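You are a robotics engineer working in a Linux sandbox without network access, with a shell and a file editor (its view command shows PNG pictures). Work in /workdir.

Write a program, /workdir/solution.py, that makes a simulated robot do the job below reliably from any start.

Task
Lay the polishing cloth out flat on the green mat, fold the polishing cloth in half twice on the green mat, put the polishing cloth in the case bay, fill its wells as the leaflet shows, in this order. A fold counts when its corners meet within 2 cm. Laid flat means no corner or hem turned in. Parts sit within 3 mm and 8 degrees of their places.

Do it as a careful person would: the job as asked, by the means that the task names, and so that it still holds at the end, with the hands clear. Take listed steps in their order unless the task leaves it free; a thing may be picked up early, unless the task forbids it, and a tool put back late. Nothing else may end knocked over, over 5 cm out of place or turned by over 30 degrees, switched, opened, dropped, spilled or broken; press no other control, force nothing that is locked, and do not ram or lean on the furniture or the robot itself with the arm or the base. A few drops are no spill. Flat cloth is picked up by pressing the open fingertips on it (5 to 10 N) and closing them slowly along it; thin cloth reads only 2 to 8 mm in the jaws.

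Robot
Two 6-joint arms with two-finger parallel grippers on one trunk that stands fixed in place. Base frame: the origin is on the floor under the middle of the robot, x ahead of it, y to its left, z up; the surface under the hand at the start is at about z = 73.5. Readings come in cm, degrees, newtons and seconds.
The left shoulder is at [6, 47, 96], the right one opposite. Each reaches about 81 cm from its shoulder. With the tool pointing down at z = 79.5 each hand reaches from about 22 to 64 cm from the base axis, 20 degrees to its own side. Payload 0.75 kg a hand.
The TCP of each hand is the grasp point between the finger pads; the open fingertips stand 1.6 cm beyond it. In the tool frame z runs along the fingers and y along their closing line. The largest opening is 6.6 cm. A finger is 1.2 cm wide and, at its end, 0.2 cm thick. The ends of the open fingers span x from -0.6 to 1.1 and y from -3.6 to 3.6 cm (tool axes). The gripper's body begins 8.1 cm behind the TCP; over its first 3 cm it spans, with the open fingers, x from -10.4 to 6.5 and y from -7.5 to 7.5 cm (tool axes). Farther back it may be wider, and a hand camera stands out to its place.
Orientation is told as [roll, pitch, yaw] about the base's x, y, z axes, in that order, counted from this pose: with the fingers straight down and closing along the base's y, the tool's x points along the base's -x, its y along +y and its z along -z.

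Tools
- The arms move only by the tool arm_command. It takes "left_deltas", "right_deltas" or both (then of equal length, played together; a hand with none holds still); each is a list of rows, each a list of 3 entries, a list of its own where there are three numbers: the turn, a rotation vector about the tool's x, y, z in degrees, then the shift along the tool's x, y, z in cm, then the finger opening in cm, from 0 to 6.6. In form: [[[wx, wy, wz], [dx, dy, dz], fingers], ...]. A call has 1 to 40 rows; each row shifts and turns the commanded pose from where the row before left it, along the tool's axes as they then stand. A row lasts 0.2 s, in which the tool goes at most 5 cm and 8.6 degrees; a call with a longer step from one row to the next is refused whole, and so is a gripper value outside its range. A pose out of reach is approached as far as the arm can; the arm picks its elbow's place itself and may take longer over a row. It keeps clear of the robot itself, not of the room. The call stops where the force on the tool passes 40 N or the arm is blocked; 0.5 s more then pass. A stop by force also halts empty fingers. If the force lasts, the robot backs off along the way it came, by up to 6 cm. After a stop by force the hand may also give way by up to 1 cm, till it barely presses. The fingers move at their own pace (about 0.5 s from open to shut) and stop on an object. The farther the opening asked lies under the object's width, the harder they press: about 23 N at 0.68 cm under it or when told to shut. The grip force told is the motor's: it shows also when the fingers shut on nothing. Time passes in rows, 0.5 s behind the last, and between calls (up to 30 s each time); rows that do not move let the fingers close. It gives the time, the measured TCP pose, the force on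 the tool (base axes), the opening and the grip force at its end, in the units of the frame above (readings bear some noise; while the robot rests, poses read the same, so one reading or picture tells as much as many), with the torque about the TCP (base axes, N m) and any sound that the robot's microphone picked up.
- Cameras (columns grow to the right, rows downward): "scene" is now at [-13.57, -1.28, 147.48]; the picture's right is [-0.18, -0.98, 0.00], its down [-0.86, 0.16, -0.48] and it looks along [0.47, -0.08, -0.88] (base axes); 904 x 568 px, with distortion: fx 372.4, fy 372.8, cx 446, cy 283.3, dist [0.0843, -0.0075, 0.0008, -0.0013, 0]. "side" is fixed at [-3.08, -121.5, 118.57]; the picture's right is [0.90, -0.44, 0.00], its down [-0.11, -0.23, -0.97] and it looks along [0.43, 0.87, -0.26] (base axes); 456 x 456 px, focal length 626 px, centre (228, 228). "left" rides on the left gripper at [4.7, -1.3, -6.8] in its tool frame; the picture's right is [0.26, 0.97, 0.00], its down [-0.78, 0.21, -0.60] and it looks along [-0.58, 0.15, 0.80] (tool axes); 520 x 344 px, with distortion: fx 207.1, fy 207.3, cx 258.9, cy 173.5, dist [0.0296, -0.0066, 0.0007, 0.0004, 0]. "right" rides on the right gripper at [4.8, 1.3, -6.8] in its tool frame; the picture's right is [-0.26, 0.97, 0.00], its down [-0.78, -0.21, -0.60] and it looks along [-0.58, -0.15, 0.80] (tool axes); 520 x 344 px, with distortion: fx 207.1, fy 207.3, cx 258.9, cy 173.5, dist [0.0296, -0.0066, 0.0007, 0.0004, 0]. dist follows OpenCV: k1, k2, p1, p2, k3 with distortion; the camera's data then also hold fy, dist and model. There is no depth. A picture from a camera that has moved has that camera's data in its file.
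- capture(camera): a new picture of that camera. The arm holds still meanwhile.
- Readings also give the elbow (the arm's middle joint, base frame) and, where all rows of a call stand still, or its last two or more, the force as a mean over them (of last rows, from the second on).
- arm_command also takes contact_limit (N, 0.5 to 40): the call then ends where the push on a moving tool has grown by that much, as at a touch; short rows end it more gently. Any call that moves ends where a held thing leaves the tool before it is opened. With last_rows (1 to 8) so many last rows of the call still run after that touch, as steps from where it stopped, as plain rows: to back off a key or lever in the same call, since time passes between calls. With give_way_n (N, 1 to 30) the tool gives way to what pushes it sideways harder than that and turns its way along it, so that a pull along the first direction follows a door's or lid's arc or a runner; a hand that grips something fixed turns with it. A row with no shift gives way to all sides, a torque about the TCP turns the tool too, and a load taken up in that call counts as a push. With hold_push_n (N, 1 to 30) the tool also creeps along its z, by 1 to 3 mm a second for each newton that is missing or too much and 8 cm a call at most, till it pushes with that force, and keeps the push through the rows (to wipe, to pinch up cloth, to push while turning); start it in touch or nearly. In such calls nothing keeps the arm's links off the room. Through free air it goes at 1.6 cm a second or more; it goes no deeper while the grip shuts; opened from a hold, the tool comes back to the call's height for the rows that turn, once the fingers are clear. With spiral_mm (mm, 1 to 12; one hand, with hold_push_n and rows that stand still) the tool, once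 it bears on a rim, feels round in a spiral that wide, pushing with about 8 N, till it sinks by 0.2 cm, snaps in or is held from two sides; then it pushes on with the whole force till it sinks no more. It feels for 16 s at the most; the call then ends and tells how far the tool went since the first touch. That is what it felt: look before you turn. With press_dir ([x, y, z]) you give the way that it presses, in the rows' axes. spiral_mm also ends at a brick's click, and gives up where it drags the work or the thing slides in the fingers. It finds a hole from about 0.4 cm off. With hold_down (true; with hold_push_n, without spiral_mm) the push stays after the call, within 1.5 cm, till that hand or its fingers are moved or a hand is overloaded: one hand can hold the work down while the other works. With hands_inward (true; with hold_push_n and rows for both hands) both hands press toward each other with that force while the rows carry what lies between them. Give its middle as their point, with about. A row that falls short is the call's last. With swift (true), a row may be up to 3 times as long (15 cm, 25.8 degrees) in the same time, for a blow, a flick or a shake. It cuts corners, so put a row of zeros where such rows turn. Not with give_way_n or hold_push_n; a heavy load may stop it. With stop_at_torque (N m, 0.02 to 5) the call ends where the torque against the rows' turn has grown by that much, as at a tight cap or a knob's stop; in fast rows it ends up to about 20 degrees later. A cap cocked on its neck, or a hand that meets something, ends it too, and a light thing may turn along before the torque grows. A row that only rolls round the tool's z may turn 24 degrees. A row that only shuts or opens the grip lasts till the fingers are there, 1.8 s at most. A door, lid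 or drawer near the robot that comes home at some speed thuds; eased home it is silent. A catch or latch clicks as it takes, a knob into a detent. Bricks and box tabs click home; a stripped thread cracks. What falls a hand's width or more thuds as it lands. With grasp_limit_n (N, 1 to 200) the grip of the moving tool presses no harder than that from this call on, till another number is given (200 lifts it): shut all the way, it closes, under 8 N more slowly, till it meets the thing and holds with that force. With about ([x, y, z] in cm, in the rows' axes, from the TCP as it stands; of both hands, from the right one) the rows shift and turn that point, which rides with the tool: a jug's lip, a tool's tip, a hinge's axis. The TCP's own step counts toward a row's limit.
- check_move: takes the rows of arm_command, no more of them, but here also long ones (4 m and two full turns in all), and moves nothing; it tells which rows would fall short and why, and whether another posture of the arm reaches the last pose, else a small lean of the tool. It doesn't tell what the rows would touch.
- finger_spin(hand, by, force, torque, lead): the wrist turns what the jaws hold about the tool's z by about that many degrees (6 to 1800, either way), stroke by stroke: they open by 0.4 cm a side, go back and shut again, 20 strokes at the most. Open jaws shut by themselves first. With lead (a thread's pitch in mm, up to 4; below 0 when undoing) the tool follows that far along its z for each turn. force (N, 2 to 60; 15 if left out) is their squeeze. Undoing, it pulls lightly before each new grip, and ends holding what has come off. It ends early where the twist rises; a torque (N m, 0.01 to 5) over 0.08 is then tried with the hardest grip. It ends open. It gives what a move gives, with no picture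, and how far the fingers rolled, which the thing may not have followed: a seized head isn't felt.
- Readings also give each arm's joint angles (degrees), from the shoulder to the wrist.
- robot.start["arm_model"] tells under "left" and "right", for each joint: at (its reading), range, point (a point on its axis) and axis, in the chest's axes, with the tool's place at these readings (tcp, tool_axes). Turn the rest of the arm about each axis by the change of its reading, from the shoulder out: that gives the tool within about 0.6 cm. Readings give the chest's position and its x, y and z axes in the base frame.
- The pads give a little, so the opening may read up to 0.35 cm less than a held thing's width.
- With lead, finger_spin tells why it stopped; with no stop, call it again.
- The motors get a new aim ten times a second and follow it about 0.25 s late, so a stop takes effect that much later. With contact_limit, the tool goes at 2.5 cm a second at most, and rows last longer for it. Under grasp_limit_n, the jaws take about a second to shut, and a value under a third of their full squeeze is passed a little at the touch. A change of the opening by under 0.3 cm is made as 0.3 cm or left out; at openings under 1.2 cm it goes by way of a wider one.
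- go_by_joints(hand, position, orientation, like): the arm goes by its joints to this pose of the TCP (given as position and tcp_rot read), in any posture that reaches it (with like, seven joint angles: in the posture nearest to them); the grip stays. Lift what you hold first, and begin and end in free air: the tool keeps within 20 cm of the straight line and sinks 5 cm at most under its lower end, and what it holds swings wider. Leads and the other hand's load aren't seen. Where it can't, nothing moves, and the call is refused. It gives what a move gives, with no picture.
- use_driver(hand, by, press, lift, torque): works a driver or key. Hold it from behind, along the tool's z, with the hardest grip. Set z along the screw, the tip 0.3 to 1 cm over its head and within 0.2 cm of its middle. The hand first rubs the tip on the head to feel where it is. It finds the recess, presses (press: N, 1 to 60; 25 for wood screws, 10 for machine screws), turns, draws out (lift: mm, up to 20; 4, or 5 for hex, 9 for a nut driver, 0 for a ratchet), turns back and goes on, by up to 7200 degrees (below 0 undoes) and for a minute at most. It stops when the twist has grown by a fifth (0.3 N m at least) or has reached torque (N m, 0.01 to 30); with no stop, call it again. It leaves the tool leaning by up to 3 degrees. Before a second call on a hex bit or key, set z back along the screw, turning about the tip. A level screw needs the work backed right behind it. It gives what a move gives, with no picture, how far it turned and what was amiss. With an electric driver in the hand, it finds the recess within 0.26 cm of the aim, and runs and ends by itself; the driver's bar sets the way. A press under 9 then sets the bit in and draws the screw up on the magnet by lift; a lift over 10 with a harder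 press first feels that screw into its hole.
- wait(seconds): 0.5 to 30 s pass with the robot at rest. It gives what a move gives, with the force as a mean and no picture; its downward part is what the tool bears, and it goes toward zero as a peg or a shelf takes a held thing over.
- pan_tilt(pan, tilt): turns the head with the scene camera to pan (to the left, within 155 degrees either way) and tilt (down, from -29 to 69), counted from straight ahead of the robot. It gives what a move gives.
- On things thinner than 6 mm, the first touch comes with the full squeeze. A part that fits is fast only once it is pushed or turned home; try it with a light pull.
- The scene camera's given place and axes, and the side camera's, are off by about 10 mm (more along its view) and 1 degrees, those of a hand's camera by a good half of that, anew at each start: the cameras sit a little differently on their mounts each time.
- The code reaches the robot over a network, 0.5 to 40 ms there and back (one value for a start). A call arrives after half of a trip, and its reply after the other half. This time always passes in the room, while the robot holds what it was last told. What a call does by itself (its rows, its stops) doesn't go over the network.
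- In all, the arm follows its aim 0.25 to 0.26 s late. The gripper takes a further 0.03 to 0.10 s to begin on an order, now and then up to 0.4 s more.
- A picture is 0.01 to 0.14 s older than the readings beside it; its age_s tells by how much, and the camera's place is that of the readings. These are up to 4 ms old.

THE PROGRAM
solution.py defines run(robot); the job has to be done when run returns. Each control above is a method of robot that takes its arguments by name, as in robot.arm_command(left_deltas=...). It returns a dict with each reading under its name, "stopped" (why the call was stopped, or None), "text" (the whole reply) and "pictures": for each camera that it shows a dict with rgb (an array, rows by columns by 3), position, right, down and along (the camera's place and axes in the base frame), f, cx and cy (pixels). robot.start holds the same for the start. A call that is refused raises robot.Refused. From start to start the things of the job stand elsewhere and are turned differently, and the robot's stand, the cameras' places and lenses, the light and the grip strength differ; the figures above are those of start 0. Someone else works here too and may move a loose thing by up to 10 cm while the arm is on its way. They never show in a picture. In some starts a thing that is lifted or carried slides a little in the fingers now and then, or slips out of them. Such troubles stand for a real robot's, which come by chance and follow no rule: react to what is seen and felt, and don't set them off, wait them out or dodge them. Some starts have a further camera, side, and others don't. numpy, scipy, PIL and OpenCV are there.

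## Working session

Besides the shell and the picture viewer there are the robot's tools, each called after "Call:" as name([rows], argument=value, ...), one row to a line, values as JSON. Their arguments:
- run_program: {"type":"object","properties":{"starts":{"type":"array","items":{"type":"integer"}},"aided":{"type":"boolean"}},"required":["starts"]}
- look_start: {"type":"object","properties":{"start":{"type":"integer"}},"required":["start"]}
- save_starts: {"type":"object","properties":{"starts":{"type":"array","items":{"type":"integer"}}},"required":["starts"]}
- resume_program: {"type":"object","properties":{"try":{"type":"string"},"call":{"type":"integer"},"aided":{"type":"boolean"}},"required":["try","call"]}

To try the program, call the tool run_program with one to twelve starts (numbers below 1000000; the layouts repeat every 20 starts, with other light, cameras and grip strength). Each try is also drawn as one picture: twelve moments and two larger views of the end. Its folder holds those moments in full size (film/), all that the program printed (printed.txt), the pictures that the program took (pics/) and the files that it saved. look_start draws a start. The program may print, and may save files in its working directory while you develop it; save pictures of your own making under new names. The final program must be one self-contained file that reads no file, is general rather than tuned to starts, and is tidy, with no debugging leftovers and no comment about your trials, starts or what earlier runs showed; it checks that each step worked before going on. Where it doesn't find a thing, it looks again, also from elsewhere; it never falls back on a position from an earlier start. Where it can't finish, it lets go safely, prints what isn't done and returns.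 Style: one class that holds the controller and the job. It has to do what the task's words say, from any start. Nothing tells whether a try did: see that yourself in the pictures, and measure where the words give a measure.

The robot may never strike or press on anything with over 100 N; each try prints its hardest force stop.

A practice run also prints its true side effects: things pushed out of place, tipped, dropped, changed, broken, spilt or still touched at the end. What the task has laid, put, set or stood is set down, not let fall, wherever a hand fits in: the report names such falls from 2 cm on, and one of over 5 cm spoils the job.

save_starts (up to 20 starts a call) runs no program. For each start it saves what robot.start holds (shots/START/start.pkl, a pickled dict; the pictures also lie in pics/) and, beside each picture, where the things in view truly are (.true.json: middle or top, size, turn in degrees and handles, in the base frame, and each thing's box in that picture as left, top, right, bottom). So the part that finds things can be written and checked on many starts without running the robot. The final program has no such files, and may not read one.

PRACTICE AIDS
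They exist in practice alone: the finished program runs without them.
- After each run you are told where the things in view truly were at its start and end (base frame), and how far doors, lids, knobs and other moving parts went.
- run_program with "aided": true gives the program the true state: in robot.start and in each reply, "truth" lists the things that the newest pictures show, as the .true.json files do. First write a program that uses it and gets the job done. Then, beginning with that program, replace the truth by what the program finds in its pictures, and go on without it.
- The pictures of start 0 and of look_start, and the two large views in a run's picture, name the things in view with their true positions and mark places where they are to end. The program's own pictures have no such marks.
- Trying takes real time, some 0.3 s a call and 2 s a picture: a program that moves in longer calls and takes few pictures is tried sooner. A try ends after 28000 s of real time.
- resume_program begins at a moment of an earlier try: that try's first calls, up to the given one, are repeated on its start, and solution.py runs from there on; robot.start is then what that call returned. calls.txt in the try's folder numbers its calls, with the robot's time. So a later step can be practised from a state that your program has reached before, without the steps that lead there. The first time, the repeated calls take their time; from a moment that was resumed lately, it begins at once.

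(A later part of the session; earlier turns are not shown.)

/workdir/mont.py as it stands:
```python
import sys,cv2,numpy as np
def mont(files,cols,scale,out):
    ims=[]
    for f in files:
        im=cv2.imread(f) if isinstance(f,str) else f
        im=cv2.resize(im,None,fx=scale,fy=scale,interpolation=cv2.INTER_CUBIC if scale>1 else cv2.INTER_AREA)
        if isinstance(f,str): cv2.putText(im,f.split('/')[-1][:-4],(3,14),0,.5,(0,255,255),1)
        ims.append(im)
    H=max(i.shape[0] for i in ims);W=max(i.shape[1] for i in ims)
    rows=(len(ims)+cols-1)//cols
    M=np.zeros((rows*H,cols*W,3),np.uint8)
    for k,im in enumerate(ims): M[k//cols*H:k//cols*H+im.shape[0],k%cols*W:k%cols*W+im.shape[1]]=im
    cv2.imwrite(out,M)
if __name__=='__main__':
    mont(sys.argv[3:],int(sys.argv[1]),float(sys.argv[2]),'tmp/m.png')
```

```bash
cd /workdir; cat src/20_cams.py src/60_parts_sight.py
```

```text
    # --------------------------------------------------------------- cameras

    @staticmethod
    def camera_of(picture):
        u, _, v = np.linalg.svd(np.array([picture["right"], picture["down"], picture["along"]], float).T)
        lens = np.array([[picture["f"], 0, picture["cx"]], [0, picture.get("fy", picture["f"]), picture["cy"]],
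                         [0, 0, 1.0]])
        return {"at": np.array(picture["position"], float), "axes": u @ v, "lens": lens,
                "dist": np.array(picture.get("dist", np.zeros(5)), float),
                "rgb": np.asarray(picture["rgb"], np.float32)}

    @staticmethod
    def moved(camera, change):
        return dict(camera, at=camera["at"] + change[:3], axes=turn(change[3:6]) @ camera["axes"])

    @staticmethod
    def project(camera, points):
        local = (points - camera["at"]) @ camera["axes"]
        depth = np.maximum(local[..., 2], 1e-3)
        x, y = local[..., 0] / depth, local[..., 1] / depth
        k1, k2, p1, p2 = camera["dist"][:4]
        r2 = np.minimum(x * x + y * y, 4)
        scale = 1 + k1 * r2 + k2 * r2 * r2
        plane = np.stack([x * scale + 2 * p1 * x * y + p2 * (r2 + 2 * x * x),
                          y * scale + 2 * p2 * x * y + p1 * (r2 + 2 * y * y)], -1)
        return plane * np.diag(camera["lens"])[:2] + camera["lens"][:2, 2]

    @staticmethod
    def on_plane(camera, pixels, z):
        flat = cv2.undistortPoints(np.array(pixels, float).reshape(-1, 1, 2), camera["lens"], camera["dist"])
        rays = np.c_[flat[:, 0], np.ones(len(flat))] @ camera["axes"].T
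        return camera["at"] + rays * ((z - camera["at"][2]) / rays[:, 2])[:, None]

    @staticmethod
    def sample(image, pixels):
        pixels = np.clip(pixels, -9, 9999).astype(np.float32)
        return cv2.remap(image, pixels[..., 0], pixels[..., 1], cv2.INTER_LINEAR, borderValue=0)

    @staticmethod
    def chroma(rgb):
        """Log ratios of red and of blue to green."""
        log = np.log(rgb + 4)
        return log[..., 0] - log[..., 1], log[..., 2] - log[..., 1]

    def look(self, name):
        """A new picture with the best known pose of its camera."""
        camera = self.camera_of(self.robot.capture(camera=name)["pictures"][name])
        camera["rgb"] *= self.gains[name].astype(np.float32)
        camera["name"] = name
        if name == "scene":
            return self.moved(camera, self.head_error)
        offset, axes = self.told_mount[name]
        tool = camera["axes"] @ axes.T
        camera["read"] = (camera["at"] - tool @ offset, tool)
        return self.mounted(camera, self.true_pose(name, *camera["read"]))

    def mounted(self, camera, pose):
        offset, axes = self.mount[camera["name"]]
        return dict(camera, at=pose[0] + pose[1] @ offset, axes=pose[1] @ axes)

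    def pose_behind(self, camera):
        """The pose of the hand that carries this camera."""
        offset, axes = self.mount[camera["name"]]
        tool = camera["axes"] @ axes.T
        return camera["at"] - tool @ offset, tool

    def edge_hits(self, camera, points, outward, width, strength):
        """Search across model edges, width pixels to each side.

        strength(inside, outside) rates the colours on both sides of a place.
        Gives the best pixels, the edges' normals in the picture and the ratings.
        """
        pixels = self.project(camera, points)
        normals = unit(self.project(camera, points + outward * 1e-2) - pixels)
        steps = np.arange(-width - 2, width + 2.01, 0.25)
        lines = pixels[:, None] + normals[:, None] * steps[None, :, None]
        colours = self.sample(cv2.GaussianBlur(camera["rgb"], (0, 0), 0.7), lines)
        rating = strength(colours[:, :-16], colours[:, 16:]) * (colours.sum(-1).min(1) > 0)[:, None]
        peak = rating * np.abs(colours[:, 11:-5] - colours[:, 5:-11]).sum(-1)
        rows, best = np.arange(len(points)), peak.argmax(1)
        return lines[rows, best + 8], normals, rating[rows, best]

    def fit_camera(self, camera, edges, widths, spread):
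        """Correct a camera's pose on known edges: a list of (points, along, outward, strength).

        spread tells how far each of the six numbers may be off, 0 for none.
        Gives the change, and for each point whether it was seen in its place.
        """
        points, along = (np.concatenate([edge[i] for edge in edges]) for i in (0, 1))
        change, seen = np.zeros(6), np.zeros(len(points), bool)
        for width in widths:
            guess = self.moved(camera, change)
            found = [self.edge_hits(guess, p, out, width, strength) for p, _, out, strength in edges]
            hits, _, rating = (np.concatenate(column) for column in zip(*found))
            good = rating > 0
            if good.sum() < 12:
                return change, np.zeros(len(points), bool)
            tangent = unit(self.project(guess, points + along * 1e-2) - self.project(guess, points))
            across = tangent[:, ::-1] * vec(1, -1)

            def misses(x):
                return ((self.project(self.moved(camera, x), points) - hits) * across).sum(1)

            def costs(x, scale):
                off = misses(x * spread)[good] / max(scale, 0.5)
                return np.r_[np.sign(off) * np.sqrt(np.log1p(off ** 2)), x / 2]

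            for scale in (width / 3, width / 8):
                change = spread * least_squares(costs, change / np.maximum(spread, 1e-9), args=(scale,), max_nfev=15).x
            seen = good & (np.abs(misses(change)) < 1.2)
        return change, seen

    # ----------------------------------------------------------- calibration

    @staticmethod
    def finger_edges(opening):
        """Points on the fingertips' outline as the hand's camera sees it, with tangents and normals."""
        points, along, outward = [], [], []
        for side in (1, -1):
            front, back = vec(0.486, opening / 2, 0), vec(-0.486, opening / 2 - 0.01, -0.02)
            rim = front + vec(0, 0.19, 0)
            for a, b, out in ((front, back, vec(0, -1, 0)), (rim, rim + vec(0.62, 1.27, -3), vec(1, 0, 0.2)),
                              (back, back + vec(-1.09, 0.31, -3), vec(-0.3, -1, 0))):
                mirror = vec(1, side, 1)
                points += [(a + (b - a) * f) * mirror for f in np.linspace(0.15, 0.85, 8)]
                along += [(b - a) * mirror] * 8
                outward += [out * mirror] * 8
        return np.array(points), np.array(along), np.array(outward)

    def calibrate_mount(self, camera):
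        """Find where a hand's camera sits from its view of the open fingers."""
        hand = camera["name"]
        view = dict(camera, at=self.told_mount[hand][0], axes=self.told_mount[hand][1])
        points, along, outward = self.finger_edges(self.reading[hand + "_opening"])
        normals = unit(self.project(view, points + outward * 1e-2) - self.project(view, points))
        light = cv2.GaussianBlur(np.log(view["rgb"][..., 1] + 25), (0, 0), 2)
        axis = np.arange(-2.2, 2.21, 0.17)
        shifts = np.stack(np.meshgrid(axis, axis, axis), -1).reshape(-1, 3)
        pixels = self.project(view, points[None] - shifts[:, None])
        contrast = self.sample(light, pixels + 3 * normals) - self.sample(light, pixels - 3 * normals)
        view["at"] = view["at"] + shifts[np.clip(contrast, 0, 0.6).mean(1).argmax()]

        def brighter(inside, outside):
            return 1.0 * (outside[..., 1] > 1.25 * inside[..., 1] + 4)

        change, seen = self.fit_camera(view, [(points, along, outward, brighter)], (6, 3, 2),
                                       vec(1, 1, 1, 0.2, 0.2, 0.2))
        if seen.mean() < 0.7:
            return False
        view = self.moved(view, change)
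        self.mount[hand] = (view["at"], view["axes"])
        return True

    def on_mat(self, x, y, z=MAT_Z):
        return at_height(self.mat + self.mat_axes @ vec(x, y, 0), z)

    def mat_edges(self):
        def green_to_wood(inside, outside):
            red, blue = self.chroma(outside)
            return 1.0 * ((self.chroma(inside)[0] < -0.22) & (inside[..., 1] > 35) & (red > -0.14) & (red < 0.26)
                          & (blue < -0.06) & (outside[..., 0] > 1.35 * inside[..., 0]))

        edges = []
        for angle in (0, 90, 180, 270):
            out, along = self.mat_axes @ toward(angle), self.mat_axes @ toward(angle + 90)
            points = self.mat + out * MAT / 2 + along * np.linspace(-17.5, 17.5, 30)[:, None]
            edges.append((points, np.tile(along, (30, 1)), np.tile(out, (30, 1)), green_to_wood))
        return edges

    def fit_to_mat(self, camera, widths, spread):
        """The change that puts the camera right by the mat's edges, or None if too few show."""
        change, seen = self.fit_camera(camera, self.mat_edges(), widths, spread)
        sides = np.sort(seen.reshape(4, -1).sum(1))
        return change if sides[1] >= 7 and sides.sum() >= 45 else None

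    def balance_colours(self, camera):
        """Set a camera's gains so that the mat has its known colour."""
        grid = np.array([[self.on_mat(x, y) for x in range(-16, 17, 2)] for y in range(-16, 17, 2)])
        colours = self.sample(camera["rgb"], self.project(camera, grid)).reshape(-1, 3)
        colours = colours[(self.chroma(colours)[0] < -0.25) & (colours[:, 1] > 55)]
        if len(colours) > 30:
            gains = vec(71, 114, 94) / np.median(colours, 0)
            self.gains[camera["name"]] = self.gains[camera["name"]] * gains / gains[1]

    def find_mat(self, camera):
        red, _ = self.chroma(cv2.GaussianBlur(camera["rgb"], (0, 0), 1.2))
        green = (red < -0.27) & (camera["rgb"][..., 1] > camera["rgb"][..., 2]) & (camera["rgb"][..., 1] > 45)
        green = cv2.morphologyEx(green.astype(np.uint8), cv2.MORPH_OPEN, np.ones((3, 3), np.uint8))
        outlines = cv2.findContours(green, cv2.RETR_EXTERNAL, cv2.CHAIN_APPROX_NONE)[0]
        for outline in sorted(outlines, key=cv2.contourArea, reverse=True)[:3]:
            points = self.on_plane(camera, outline[:, 0], MAT_Z)[:, :2].astype(np.float32)
            centre, size, angle = cv2.minAreaRect(points)
            if max(abs(s - MAT) for s in size) < 4:
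                self.mat, self.mat_axes = at_height(centre, MAT_Z), turn(UP * wrap(angle, 90))
                return True
        return False

    def calibrate_head(self):
        """Find the mat and set the scene camera right by it."""
        for pan, tilt in ((0, 48), (15, 44), (-15, 52)):
            self.reading = self.robot.pan_tilt(pan=pan, tilt=tilt)
            camera = self.look("scene")
            if self.find_mat(camera):
                change = self.fit_to_mat(camera, (6, 3, 2), vec(1, 1, 1, 0.7, 0.7, 1.5))
                if change is not None:
                    self.head_error = change
                    self.balance_colours(self.moved(camera, change))
                    return True
        return False

    def calibrate_arm(self, hand):
        """Look at the mat from two places to learn the camera's mount and the arm's error."""
        side = SIDE[hand]
        mounted = False
        for x, y, z, yaw in ((-12, 9, 25, -30), (3, 15, 25, -90), (-13, 12, 20, -60), (-8, 14, 30, -45)):
            point = self.on_mat(x, y * side, TABLE_Z + z)
            axes = self.leaning(hand, point, yaw * side)
            if axes is None:
                continue
            self.move(hand, point, axes, OPEN, 4.8, rest=2)
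            camera = self.look(hand)
            mounted = mounted or self.calibrate_mount(camera)
            camera = self.mounted(camera, self.true_pose(hand, *camera["read"]))
            change = self.fit_to_mat(camera, (26, 12, 5, 2), vec(1, 1, 0.7, 3, 3, 3)) if mounted else None
            if change is not None:
                camera = self.moved(camera, change)
                self.note_arm_error(hand, camera["read"], self.pose_behind(camera))
                if len(self.arm_errors[hand]) == 1:
                    self.balance_colours(camera)
                else:
                    break
        self.park(hand)
        return bool(self.arm_errors[hand])


    # ------------------------------------------ seeing the case and the parts

    def colour_maps(self, camera):
        """For each colour of the parts and the case, how much each pixel has it; judged against the table's wood."""
        rgb = cv2.GaussianBlur(camera["rgb"], (0, 0), 0.6)
        red, blue = self.chroma(rgb)
        light = np.log(rgb[..., 1] + 4)
        wood = (abs(red - 0.08) < 0.08) & (abs(blue + 0.23) < 0.09) & (light > 4.4)
        for values, usual in ((red, 0.08), (blue, -0.23), (light, 5.0)):
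            values -= np.median(values[wood]) if wood.sum() > 500 else usual
        lit, neutral = above(light, -2.2, 0.4), above(0.27, abs(red), 0.1)
        maps = {"red": above(red + blue, 0.4, 0.3) * above(red, 0.2, 0.15),
                "green": above(-red - blue, 0.35, 0.3) * above(0.15, blue, 0.1) * above(-red, 0.2, 0.15),
                "blue": above(blue - red, 0.6, 0.3) * above(blue, 0.2, 0.1),
                "yellow": above(-blue, 0.3, 0.3) * above(0.25, abs(red), 0.1) * above(light, -0.9, 0.3),
                "brown": above(red - blue, 0.09, 0.1) * above(-light, 0.2, 0.25) * above(0.3, abs(red), 0.1),
                "cool": above(blue - red, 0.15, 0.15) * above(blue, 0.08, 0.08) * lit,
                "dark": above(-light, 0.7, 0.5) * neutral * above(blue, -0.2, 0.1)}
        maps["slate"] = np.maximum(maps["cool"] * neutral, maps["dark"])
        maps["grey"] = maps["cool"] * neutral * above(light, -0.4, 0.3)
        maps["plain"] = np.ones_like(light)
        if camera["name"] in HANDS:
            maps["plain"] -= self.behind_fingers(camera)
        return {colour: (values * maps["plain"]).astype(np.float32) for colour, values in maps.items()}

    def likeness(self, camera, maps, name, feet, axes):
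        """How well a part with these feet and axes fits the picture: about 1 where it is, 0 elsewhere."""
        bands = [band for band in PARTS[name]["bands"] if band[3]]
        view = unit(camera["at"] - feet - axes * bands[-1][1] / 2)
        end_on = (view * axes).sum(-1)
        near = unit(view - axes * end_on[:, None] + 1e-6)
        frame = np.stack([near, np.cross(axes, near), axes * np.ones_like(near)], 1)
        side_on = np.sqrt(1 - end_on ** 2)
        total, weights = 0, 0

        def seen(colour, points):
            pixels = self.project(camera, feet[:, None] + np.array(points, float) @ frame)
            return self.sample(maps[colour], pixels).mean(1), self.sample(maps["plain"], pixels).mean(1)

        def ring(radius, z, angles):
            return [toward(angle) * radius + UP * z for angle in angles]

        for low, high, radius, colour in bands:
            heights = low + (high - low) * vec(0.2, 0.5, 0.8)
            patches = [([p for z in heights for p in ring(radius, z, (-55, -15, 15, 55))],
                        [p for z in heights for p in ring(radius + 0.35, z, (-90, 90))], (high - low) * side_on)]
            if high == bands[-1][1]:
                patches.append((ring(radius - 0.2, high, range(0, 360, 30)) + ring(radius / 2, high, range(0, 360, 90)),
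                                ring(radius + 0.35, high, range(90, 271, 20)), 1.6 * radius * np.maximum(end_on, 0)))
            if low == 0:
                patches.append((ring(radius, 0.25, (-45, -15, 15, 45)), ring(radius + 0.4, -0.1, (-45, -15, 15, 45)), 0.6))
            for inside, outside, size in patches:
                (match, shown), (spill, _) = seen(colour, inside), seen(colour, outside)
                weight = size * (2 if high == bands[-1][1] else 1)
                total, weights = total + weight * (match - spill * shown), weights + weight * (0.3 + 0.7 * shown)
        return total / weights

    def search_part(self, camera, maps, name, feet, axis=UP):
        """The likeliest of these feet, refined, and its likeness."""
        for step in (0.25, 0.06, None):
            scores = self.likeness(camera, maps, name, feet, axis)
            foot = feet[scores > scores.max() - 0.01].mean(0) if step is None else feet[scores.argmax()]
            if step:
                feet = foot + grid(5 * step, 5 * step, step)
        return foot, scores.max()

    def in_case(self, x, y, z=CASE_Z):
        return at_height(self.case + self.case_axes @ vec(x, y, 0), z)

    def empty_wells(self):
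        return [part["well"] for name, part in PARTS.items() if name not in self.seated]

    def search_case(self, camera, maps, centres, yaws):
        """The likeliest of these places of the case by its grey block of wells: (likeness, centre, yaw)."""
        wells = np.array([part["well"] for part in PARTS.values()])
        block = vec(0, -9.8, 0) + grid(9.45, 4.65, 1.55)
        block = block[(norm(block[:, None, :2] - wells[:, :2]) - wells[:, 2]).min(1) > 0.35]
        around = vec(0, -9.8, 0) + grid(10.8, 6, 1.2)
        around = around[(around[:, 0] > 10.5) | (abs(around[:, 1] + 9.8) > 5.5)]
        holes = np.array([vec(x, y, 0) + toward(angle) * radius / 2 for x, y, radius in wells for angle in (0, 120, 240)])
        options = []
        for yaw in yaws:
            grey = [self.sample(maps["grey"], self.project(camera, centres[:, None] + points @ turn(UP * yaw).T)).mean(1)
                    for points in (block, around, holes)]
            scores = grey[0] - 0.7 * grey[1] - 0.5 * grey[2]
            options.append((scores.max(), centres[scores > scores.max() - 0.005].mean(0), yaw))
        return max(options, key=lambda option: option[0])

    def case_edges(self):
        def grey(colours):
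            red, blue = self.chroma(colours)
            return (abs(red) < 0.16) & (blue > -0.1) & (blue < 0.25) & (colours[..., 1] > 60)

        def hole(inside, outside):
            return 1.0 * (grey(outside) & (outside[..., 1] > 1.2 * inside[..., 1]) & (abs(self.chroma(inside)[0]) < 0.25))

        def block(inside, outside):
            return 1.0 * (grey(inside) & (inside[..., 1] > 80) & ((inside[..., 1] > 1.2 * outside[..., 1])
                          | (self.chroma(inside)[1] - self.chroma(outside)[1] > 0.12)))

        def rim(inside, outside):
            return 1.0 * ((outside[..., 1] > 1.5 * inside[..., 1]) & (self.chroma(outside)[1] < -0.1))

        out = np.array([toward(angle) for angle in range(0, 360, 12)])
        edges = [(self.in_case(x, y) + out * radius, np.cross(UP, out), out, hole) for x, y, radius in self.empty_wells()]
        for start, end, count, strength in (((10, -15), (10, -4.6), 14, block), ((10, -4.6), (-10, -4.6), 22, block),
                                            ((-10, -4.6), (-10, -15), 14, block), ((-10, -15), (10, -15), 22, block),
                                            ((10, -4.6), (10, 15), 14, rim)):
            start, end = self.in_case(*start), self.in_case(*end)
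            along = np.tile(end - start, (count, 1))
            edges.append((start + along * np.linspace(0.04, 0.96, count)[:, None], along, np.cross(along, UP), strength))
        return edges

    def covered(self, camera, places):
        """The pixels that the fingers and the parts at {name: (foot, axis)} cover."""
        covered = self.behind_fingers(camera) if camera["name"] in HANDS else np.zeros(camera["rgb"].shape[:2], np.uint8)
        for name, (foot, axis) in places.items():
            across = unit(np.cross(axis, vec(1, 0.1, 0.2)))
            ring = np.array([turn(axis * angle) @ across for angle in range(0, 360, 30)])
            for low, high, radius, _ in PARTS[name]["bands"]:
                points = np.concatenate([foot + axis * z + ring * (radius + 0.08) for z in (low, high)])
                if name in self.seated:
                    points[:, 2] = np.maximum(points[:, 2], CASE_Z)
                if ((points - camera["at"]) @ camera["axes"][:, 2]).min() > 1:
                    pixels = np.clip(self.project(camera, points), -999, 1999).astype(np.int32)
                    cv2.fillConvexPoly(covered, cv2.convexHull(pixels), 1)
        return covered

    def seat(self, name):
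        """Where a part's foot stands in its well."""
        return self.in_case(*PARTS[name]["well"][:2], CASE_Z - WELL_DEPTH)

    def seats(self):
        return {name: (self.seat(name), UP) for name in self.seated}

    def fit_to_case(self, camera, widths, spread, held=None):
        """The change that puts the camera right by the case's edges, and how many points on them show."""
        plain = 1 - self.covered(camera, dict(self.seats(), **(held or {})))
        change, seen = self.fit_camera(dict(camera, rgb=camera["rgb"] * plain[..., None]), self.case_edges(), widths, spread)
        return change, seen.sum()

    def find_case(self, camera, maps, centres, yaws):
        """Look for the case at these places; False if it does not show."""
        likeness, centre, yaw = self.search_case(camera, maps, centres, yaws)
        if likeness < 0.3:
            return False
        self.case, self.case_axes = centre, turn(UP * yaw)
        change, seen = self.fit_to_case(camera, (5, 3, 2), vec(3, 3, 0, 0, 0, 3))
        if seen >= 30:
            back = turn(-UP * change[5])
            self.case = at_height(camera["at"] + back @ (centre - camera["at"] - change[:3]), CASE_Z)
            self.case_axes = back @ self.case_axes
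        self.trace("case %.2f seen %d %s yaw %.1f" % (likeness, seen, self.case - self.mat, rotvec(self.case_axes)[2]), [])
        return True

    def survey(self):
        """Find the case and the parts that stand on the table; False if the case does not show."""
        self.park()
        camera = self.look("scene")
        maps = self.colour_maps(camera)
        if not self.find_case(camera, maps, self.on_mat(5, -38, CASE_Z) + grid(14, 16, 0.8), range(-40, 41, 5)):
            return False
        feet = self.on_mat(-2, -34, TABLE_Z) + grid(22, 32, 0.5)
        feet = feet[(np.abs((feet - self.case) @ self.case_axes)[:, :2] > vec(10.5, 15.5)).any(1)]
        self.places = self.seats()
        for name in (name for name in PARTS if name not in self.seated):
            plain = 1 - self.covered(camera, self.places)
            foot, likeness = self.search_part(camera, {colour: m * plain for colour, m in maps.items()}, name, feet)
            self.trace("%s %.2f %s" % (name, likeness, foot - self.mat), [])
            if likeness > 0.4:
                self.places[name] = (foot, UP)
        return True

    def look_at_case(self, hand, widths, held=None):
        """Learn the arm's error anew from the case in the hand's picture; False if too little of it shows."""
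        camera = self.look(hand)
        change, seen = self.fit_to_case(camera, widths, vec(1, 1, 0.6, 1.5, 1.5, 2) * widths[0] / 18, held)
        self.trace("case seen %d change %s" % (seen, change), [])
        self.last_camera = self.moved(camera, change)
        if seen >= 25:
            self.note_arm_error(hand, camera["read"], self.pose_behind(self.moved(camera, change)))
        return seen >= 25
```

```bash
cd /workdir; cat src/70_parts.py; cat dev.py; cat solution.py; cat dv.py
```

```text
    # ------------------------------------------------------ filling the wells

    @staticmethod
    def tips_on(name, foot, axes):
        """Where the fingertips are when a tool with these axes holds a part that stands at foot."""
        return foot + UP * (PARTS[name]["grip"] + 0.8 * -axes[2, 2]) + axes[:, 2] * 0.8

    @staticmethod
    def width_of(name):
        return 2 * max(radius for _, _, radius, _ in PARTS[name]["bands"])

    def grasp_axes(self, name, foot, lean, spare):
        """The tool's axes, with this lean, that hold the part at foot best clear of the others; or None."""
        options = []
        for change in range(-100, 101, 10):
            axes = tool_axes(self.bearing("right", foot) + change, lean)
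            tips = self.tips_on(name, foot, axes)
            if all(self.reaches("right", tips + UP * z, axes) for z in (-1, 4)):
                room = self.clearance(tips, axes, self.width_of(name) + spare, [name])
                options.append((min(room, spare / 2) - abs(change) / 100, axes))
        return max(options, key=lambda option: option[0])[1] if options else None

    def part_from_hand(self, name, reach):
        """Place a part anew by the right hand's picture; False if it is not within reach of where it was."""
        camera = self.look("right")
        foot, likeness = self.search_part(camera, self.colour_maps(camera), name,
                                          self.places[name][0] + grid(reach, reach, 0.3))
        self.trace("%s seen %.2f moved %s" % (name, likeness, foot - self.places[name][0]), [])
        if likeness > 0.4:
            self.places[name] = (foot, UP)
        return likeness > 0.4

    def take_part(self, name):
        """Grip a standing part with the lean that its well needs, and lift it; False if it is not held."""
        hand, part = "right", PARTS[name]
        lean = next((lean for lean in range(0, 46, 3) if self.grasp_axes(name, self.seat(name) + UP, lean, 1) is not None), None)
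        axes = None if lean is None else self.grasp_axes(name, self.places[name][0], lean, 2)
        if axes is None:
            return False
        over = part["bands"][-1][1] - part["grip"] + 1.6
        opening = self.width_of(name) + 2

        def tips(height):
            return self.tips_on(name, self.places[name][0], axes) + UP * height

        self.approach({hand: (at_height(tips(0), TRAVEL_Z - 2), axes)}, OPEN)
        if not self.part_from_hand(name, 4):
            return False
        self.move(hand, tips(over + 0.8), axes, opening)
        self.steer({hand: (tips(over), axes)})
        if not self.part_from_hand(name, 1.5):
            return False
        for height in np.r_[np.arange(over - 0.5, 0.3, -1.1), 0.2, 0]:
            self.steer({hand: (tips(height), axes)})
        self.trace("at part, off %s" % (self.pose(hand)[0] - tips(0)), [hand])
        self.grip({hand: [0, 0, 0]})
        point, turned = self.pose(hand)
        foot, upright = turned.T @ (self.places[name][0] - point), turned.T @ UP
        upright = unit(upright * vec(1, 0, 1))
        self.held = (foot * vec(1, 0, 1), upright)
        self.move(hand, at_height(self.aim(hand)[0], TRAVEL_Z - 3 + part["grip"]), step=2.5)
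        self.trace("lifted", [hand])
        del self.places[name]
        self.lean = lean
        return self.reading[hand + "_opening"] > self.width_of(name) * 0.6

    def held_place(self):
        point, axes = self.pose("right")
        return point + axes @ self.held[0], axes @ self.held[1]

    def holding_pose(self, foot, axes):
        """The hand's pose, near these axes, that holds the part upright with its foot there."""
        axis = axes @ self.held[1]
        axes = turn(unit(np.cross(axis, UP)) * np.degrees(np.arccos(np.clip(axis[2], -1, 1)))) @ axes
        return foot - axes @ self.held[0], axes

    def settle(self, goal, tolerance):
        """Steer the held part's foot to goal till it is there, sideways within the tolerance."""
        for count in range(14):
            self.steer({"right": self.holding_pose(goal, self.well_axes)})
            miss = self.held_place()[0] - goal
            if norm(miss[:2]) < tolerance and abs(miss[2]) < 0.2:
                break
        self.trace("settled in %d, off %s" % (count + 1, miss), [])

    def lower_into(self, seat):
        """Lower the held part till it stalls or stands on its seat; gives how high over the seat it is."""
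        heights, free = [self.held_place()[0][2] - seat[2]], self.reading["right_ft_force"][2]
        log = []
        for _ in range(14):
            goal = seat + UP * (heights[-1] - (0.3 if heights[-1] > WELL_DEPTH - 0.6 else 0.5))
            self.steer({"right": self.holding_pose(goal, self.well_axes)})
            heights.append(self.held_place()[0][2] - seat[2])
            log.append("%s F%.0f" % ((self.held_place()[0] - seat).round(2), self.reading["right_ft_force"][2]))
            pressing = self.reading["right_ft_force"][2] - free > 5
            if heights[-1] < 0.05 or pressing and heights[-2] - heights[-1] < 0.15:
                break
        self.trace("lowered F%.0f " % free + " ".join(log), [])
        return heights[-1]

    def insert_part(self, name):
        hand = "right"
        self.well_axes = axes = self.grasp_axes(name, self.seat(name) + UP, self.lean, 1.2)
        mouth = self.seat(name) + UP * WELL_DEPTH
        point = at_height(self.holding_pose(mouth, axes)[0], self.aim(hand)[0][2]) - toward(yaw_of(axes)) * 3
        self.approach({hand: (point, self.leaning(hand, point, yaw_of(axes), self.lean))}, 0)
        self.look_at_case(hand, (14, 7, 3, 2), {name: self.held_place()})
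        self.debug(name, "high")
        self.move(hand, *self.holding_pose(mouth + UP * 3.5, axes), step=2)
        for height in (2.5, 1.7, 1.2):
            self.steer({hand: self.holding_pose(mouth + UP * height, axes)})
        for attempt in range(3):
            self.look_at_case(hand, (7, 3, 2), {name: self.held_place()})
            self.debug(name, "low")
            self.settle(mouth + UP * 0.6, 0.06)
            height = self.lower_into(self.seat(name))
            if height < 0.8:
                break
            self.move(hand, *self.holding_pose(mouth + UP * 1.6, axes), step=1)
        self.look_at_case(hand, (7, 3, 2), {name: self.held_place()})
        self.debug(name, "in")
        self.grip({hand: [self.reading[hand + "_opening"] + 1.3] * 2})
        start, turned = self.pose(hand)
        for height in (0.5, 1.5, 3, 5):
            self.steer({hand: (start + UP * height, turned)})
        self.move(hand, self.aim(hand)[0] + UP * 4)
        self.seated.append(name)
import glob,sys,time,pickle
_src=''.join(open(f).read() for f in sorted(glob.glob('/workdir/src/[0-9]*.py')))
exec(compile(_src,'/workdir/tmp/all.py','exec'))
try: open('/workdir/tmp/all.py','w').write(_src)
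except OSError: pass
np.set_printoptions(precision=2,suppress=True,linewidth=200)
def rpy(R): return Rotation.from_matrix(R@TOOL_DOWN).as_euler('xyz',degrees=True)
import builtins
def print(*a,**k):
    with open('log.txt','a') as f: builtins.print(*a,**k,file=f)
class Spy:
    """Robot wrapper that keeps the truth and prints stops."""
    def __init__(s,robot):
        s.r=robot; s.start=robot.start; s.Refused=robot.Refused; s.truth=robot.start.get('truth'); s.n=0; s.clock=0
    def __getattr__(s,name):
        def call(**kw):
            r=getattr(s.r,name)(**kw); s.n+=1; s.clock=r.get('clock',s.clock)
            if name=='capture' and 'truth' in r: s.truth=r['truth']
            if r.get('stopped'): print(f'  [{s.n}] STOP',r['stopped'][:160])
            if name=='arm_command':
                for l in r['text'].split('\n'):
                    if not l.startswith(('left_','right_','clock','chest','head','left joints allow','right joints allow','truth','stops so far')) and not r.get('stopped') and l.strip(): print(f'  [{s.n}] TEXT',l[:250])
            return r
        return call
class Dev(Job):
    def __init__(s,robot):
        super().__init__(Spy(robot)); s.k=0
    def thing(s,name):
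        for t in s.robot.truth or []:
            if t['name']==name: return t
    def show(s,h,tag=''):
        r=s.reading; p,R=s.pose(h); a,B=s.aim(h)
        print(f"[{s.robot.n}] {tag} t={r['clock']} {h} aim {a} {rpy(B).round()} off {p-a} F {r[h+'_ft_force']} op {r[h+'_opening']} gf {r[h+'_grip_force']}")
    def offset(s):
        t=s.thing('green mat'); return s.mat-np.array(t['top']) if t else np.zeros(3)
    def corners(s):
        t=s.thing('polishing cloth'); return t and np.array(t['own_corners'])+s.offset()
    def topview(s,cam,x0=-26,x1=24,y0=-44,y1=46,res=0.125,z=73.8):
        X=np.stack(np.meshgrid(np.arange(x1,x0,-res)+s.mat[0],np.arange(y1,y0,-res)+s.mat[1],[z],indexing='ij'),-1)[:,:,0]
        im=np.clip(s.sample(cam['rgb'],s.project(cam,X)),0,255).astype(np.uint8)[...,::-1].copy()
        return im,lambda p:(int((s.mat[1]+y1-p[1])/res),int((s.mat[0]+x1-p[0])/res))
    def snap(s,tag,cam=None,marks=()):
        cam=cam or s.look('scene'); im,px=s.topview(cam); c=s.corners(); t=s.thing('polishing cloth')
        if c is not None:
            for i,p in enumerate(c): cv2.circle(im,px(p),2,(255,0,0),-1); cv2.putText(im,str(i),px(p),0,.5,(255,255,255))
            print(f'[{s.robot.n}] SNAP {s.k} {tag} t={s.robot.clock}',(c-s.mat).round(1).tolist(),'top',t['top_z'],'open',t['lies_open'])
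        for p,d in marks: cv2.circle(im,px(p),5,(0,255,255) if d<1.2 else (0,0,255),1)
        cv2.putText(im,f'{s.k} {tag}',(3,16),0,.6,(0,255,255),2); cv2.imwrite(f'top_{s.k:02d}.png',im)
        pickle.dump((tag,dict(cam,rgb=np.clip(cam['rgb'],0,255).astype(np.uint8)),s.mat,s.mat_axes,c,t),open(f'snap_{s.k:02d}.pkl','wb')); s.k+=1
        pickle.dump(({k:v for k,v in s.__dict__.items() if k!='robot'},s.robot.n,s.robot.truth),open(f'state_{s.k-1:02d}.pkl','wb'))
        return cam
    @classmethod
    def restore(cls,robot,folder,k):
        s=cls.__new__(cls); d,n,t=pickle.load(open(f'/workdir/runs/{folder}/state_{k:02d}.pkl','rb')); s.__dict__.update(dict(dict(places={},seated=[],case=None,case_axes=np.eye(3)),**d)); s.robot=Spy(robot); s.robot.n=n; s.robot.truth=t
        for h in HANDS:
            if norm(s.pose(h)[0]-s.aim(h)[0])>3: s.command[h]=s.read_tcp(h)
        return s
    def setup(s):
        s.park(); assert s.calibrate_head()
        for h in HANDS: assert s.calibrate_arm(h); print(h,s.mount[h][0]-s.told_mount[h][0],[e for _,e in s.arm_errors[h]])
        print('mat',s.mat,rotvec(s.mat_axes),'offset',s.offset(),'head',s.head_error,s.gains)
    def side(s,tag):
        try: cv2.imwrite(f'side_{tag}.png',np.asarray(s.robot.capture(camera='side')['pictures']['side']['rgb'])[...,::-1])
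        except Exception as e: pass
    def trace(s,tag,hands):
        r=s.reading
        print(f"[{s.robot.n}] {tag} t={r['clock']}",*[f"| {h[0]} at {(s.pose(h)[0]-s.mat).round(1)} lag {(s.aim(h)[0]-s.pose(h)[0]).round(1)} yaw {yaw_of(s.pose(h)[1]):.0f} lean {np.degrees(np.arccos(-s.pose(h)[1][2,2])):.0f} F {r[h+'_ft_force']} op {r[h+'_opening']} gf {r[h+'_grip_force']}" for h in hands])
        if tag in ('hang',): s.side(f'{s.robot.n:03d}')
    def see_cloth(s):
        s.park(); cam=s.look('scene'); look=s.look; park=s.park
        s.look=lambda n:cam; s.park=lambda:None
        try: r=super().see_cloth()
        finally: del s.look, s.park
        s.snap('see',cam,[(k['tip'],s.corner_doubt(k)) for k in r['corners']] if r else ())
        if r: print('    area %.0f sides %.1f %.1f over %.1f'%(r['area'],*r['sides'],s.overhang(r)),*[f"| {(k['tip']-s.mat)[:2].round(1)} y{k['yaw']:.0f} a{k['angle']:.0f} b{k['blunt']:.1f} r{k['runs'][0]:.0f},{k['runs'][1]:.0f} d{s.corner_doubt(k):.1f}" for k in r['corners'][:4]])
        return r
    def shot(s,h,tag,centre=None,half=55,zoom=3):
        """Upright close-up from a hand's camera, saved as cu_NN.png."""
        cam=s.look(h); c=s.project(cam,s.pose(h)[0] if centre is None else centre)
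        im=cv2.getRectSubPix(np.clip(255*(cam['rgb']/255)**0.7,0,255).astype(np.uint8),(2*half,2*half),tuple(np.clip(c,0,519).astype(float)))[::-1,::-1,::-1]
        im=cv2.resize(im,(250,250),interpolation=cv2.INTER_CUBIC); cv2.putText(im,tag,(3,14),0,.45,(0,255,255))
        cv2.imwrite(f'cu_{len(glob.glob("cu_*.png")):02d}.png',im)
    def look_away(s):
        s.park(); s.robot.pan_tilt(pan=150,tilt=-20)
def variant():
    import os
    n=len(glob.glob('/workdir/tmp/var_*')); open(f'/workdir/tmp/var_{n}','w').close(); return n
def near(cs,p): return min(cs,key=lambda k:norm((k['tip']-p)[:2]))
def view(s,name,tag,centre,half=14):
    """Crop of half cm round a point from any camera, saved as a close-up."""
    cam=s.camera_of(s.robot.capture(camera=name)['pictures'][name]) if name=='side' else s.look(name)
    c=s.project(cam,centre); n=int(cam['lens'][0,0]*half/((centre-cam['at'])@cam['axes'][:,2]))
    im=cv2.getRectSubPix(np.clip(255*(cam['rgb']/255)**0.8,0,255).astype(np.uint8),(2*n,2*n),tuple(c.astype(float)))[...,::-1]
    if name in HANDS: im=im[::-1,::-1]
    im=cv2.resize(im,(250,250),interpolation=cv2.INTER_CUBIC); cv2.putText(im,tag,(3,14),0,.45,(0,255,255))
    cv2.imwrite(f'cu_{len(glob.glob("cu_*.png")):02d}.png',im)
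def spread(s):
    c=s.corners(); print('SPREAD 3d %.2f 2d %.2f'%(norm(c[:,None]-c[None]).max(),norm((c[:,None]-c[None])[...,:2]).max()))
def truth(s):
    s.robot.capture(camera='scene'); return s.corners()
def save_pic(s,cam,tag):
    pickle.dump((dict(cam,rgb=np.clip(cam['rgb'],0,255).astype(np.uint8)),s.mat,s.mat_axes,s.corners(),s.reading[cam['name']+'_opening'] if cam['name'] in HANDS else 0),open(f'pic_{tag}.pkl','wb'))
def _debug(s,name,tag):
    cam=s.last_camera; im=np.clip(255*(cam['rgb']/255)**0.8,0,255).astype(np.uint8)[...,::-1].copy(); im=cv2.resize(im,None,fx=2,fy=2,interpolation=cv2.INTER_CUBIC)
    dot=lambda P,c:[cv2.circle(im,tuple((q*2+.5).round().astype(int).tolist()),0,c,-1) for q in np.clip(s.project(cam,P),-9,999)]
    for e in s.case_edges(): dot(e[0],(0,255,255))
    p,R=s.pose_behind(cam); f,a=p+R@s.held[0],R@s.held[1]; ring=np.array([turn(a*t)@unit(np.cross(a,vec(1,0,0))) for t in range(0,360,10)])
    for lo,hi,r,_ in PARTS[name]['bands']: dot(f+a*lo+ring*r,(255,0,255)); dot(f+a*hi+ring*r,(255,0,255))
    im=im[::-1,::-1][190:,330:730].copy(); cv2.putText(im,name+' '+tag,(3,14),0,.5,(0,255,255)); cv2.imwrite(f'cu_{len(glob.glob("cu_*.png")):02d}.png',im)
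    pickle.dump((name,tag,dict(cam,rgb=np.clip(cam['rgb'],0,255).astype(np.uint8)),{k:v for k,v in s.__dict__.items() if k not in('robot','last_camera')}),open(f'dbg_{len(glob.glob("dbg_*.pkl")):02d}.pkl','wb'))
Dev.debug=_debug
def parts_truth(s):
    s.robot.capture(camera='scene'); c=s.thing('optics care case')
    print('case',c and (c['centre'],c['yaw']),*[(t['name'][:7],(np.array(t['centre'])-(c['centre'] if c else 0))[:2].round(1).tolist(),t['foot_top_z'][0],t['tilt']) for t in s.robot.truth if t['name'] in ('lens spray','dust blower','swab tube','dusting brush','grease pot','colour filter')])
import sys; sys.path.insert(0,'/workdir')
from dev import *
from dev import print
def run(robot):
    s=Dev.restore(robot,'067_start0',6)
    try:
        s.survey()
        p=s.in_case(-13,-8,90); s.approach({'right':(p,s.leaning('right',p,0))},OPEN); s.look_at_case('right',(18,9,4,2))
        for name in PARTS:
            if s.take_part(name): s.insert_part(name)
            else: print('FAILED to take',name); break
            s.places.update(s.seats())
        s.park(); parts_truth(s)
    finally: s.look_away()
# python3 dv.py run idx,idx.. [cols] : zoomed debug views with the models drawn
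import sys,pickle,glob,cv2,numpy as np
from dev import *
from builtins import print
from mont import mont
def load(run,i):
    name,tag,cam,d=pickle.load(open(f'runs/{run}/dbg_{i:02d}.pkl','rb')); s=Job.__new__(Job); s.__dict__.update(d); cam['rgb']=cam['rgb'].astype(np.float32); return s,name,tag,cam
def draw(s,name,tag,cam,place=None,Z=3,box=(195,20,325,210)):
    im=np.clip(255*(cam['rgb']/255)**0.7,0,255).astype(np.uint8)[...,::-1].copy(); im=cv2.resize(im,None,fx=Z,fy=Z,interpolation=cv2.INTER_CUBIC)
    dot=lambda P,c:[cv2.circle(im,tuple(((q+.5)*Z-.5).round().astype(int).tolist()),1,c,-1) for q in np.clip(s.project(cam,P),-9,999)]
    for e in s.case_edges(): dot(e[0],(0,255,255))
    p,R=s.pose_behind(cam); f,a=place or (p+R@s.held[0],R@s.held[1]); ring=np.array([turn(a*t)@unit(np.cross(a,vec(1,0,0))) for t in range(0,360,20)]); B=PARTS[name]['bands']
    for z,r in [(0,B[0][2])]+[(b[1],b[2]) for b in B[-2:]]: dot(f+a*z+ring*r,(255,0,255))
    c=s.project(cam,p+R[:,2]*0.5).astype(int); im=np.pad(im,((200,200),(200,200),(0,0)))[200+(c[1]-70)*Z:200+(c[1]+100)*Z,200+(c[0]-65)*Z:200+(c[0]+65)*Z][::-1,::-1].copy(); cv2.putText(im,name+' '+tag,(3,16),0,.6,(0,255,255)); return im
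if __name__=='__main__':
    mont([draw(*load(sys.argv[1],int(i))) for i in sys.argv[2].split(',')],int(sys.argv[3]) if len(sys.argv)>3 else 4,0.9,'tmp/m.png')
```

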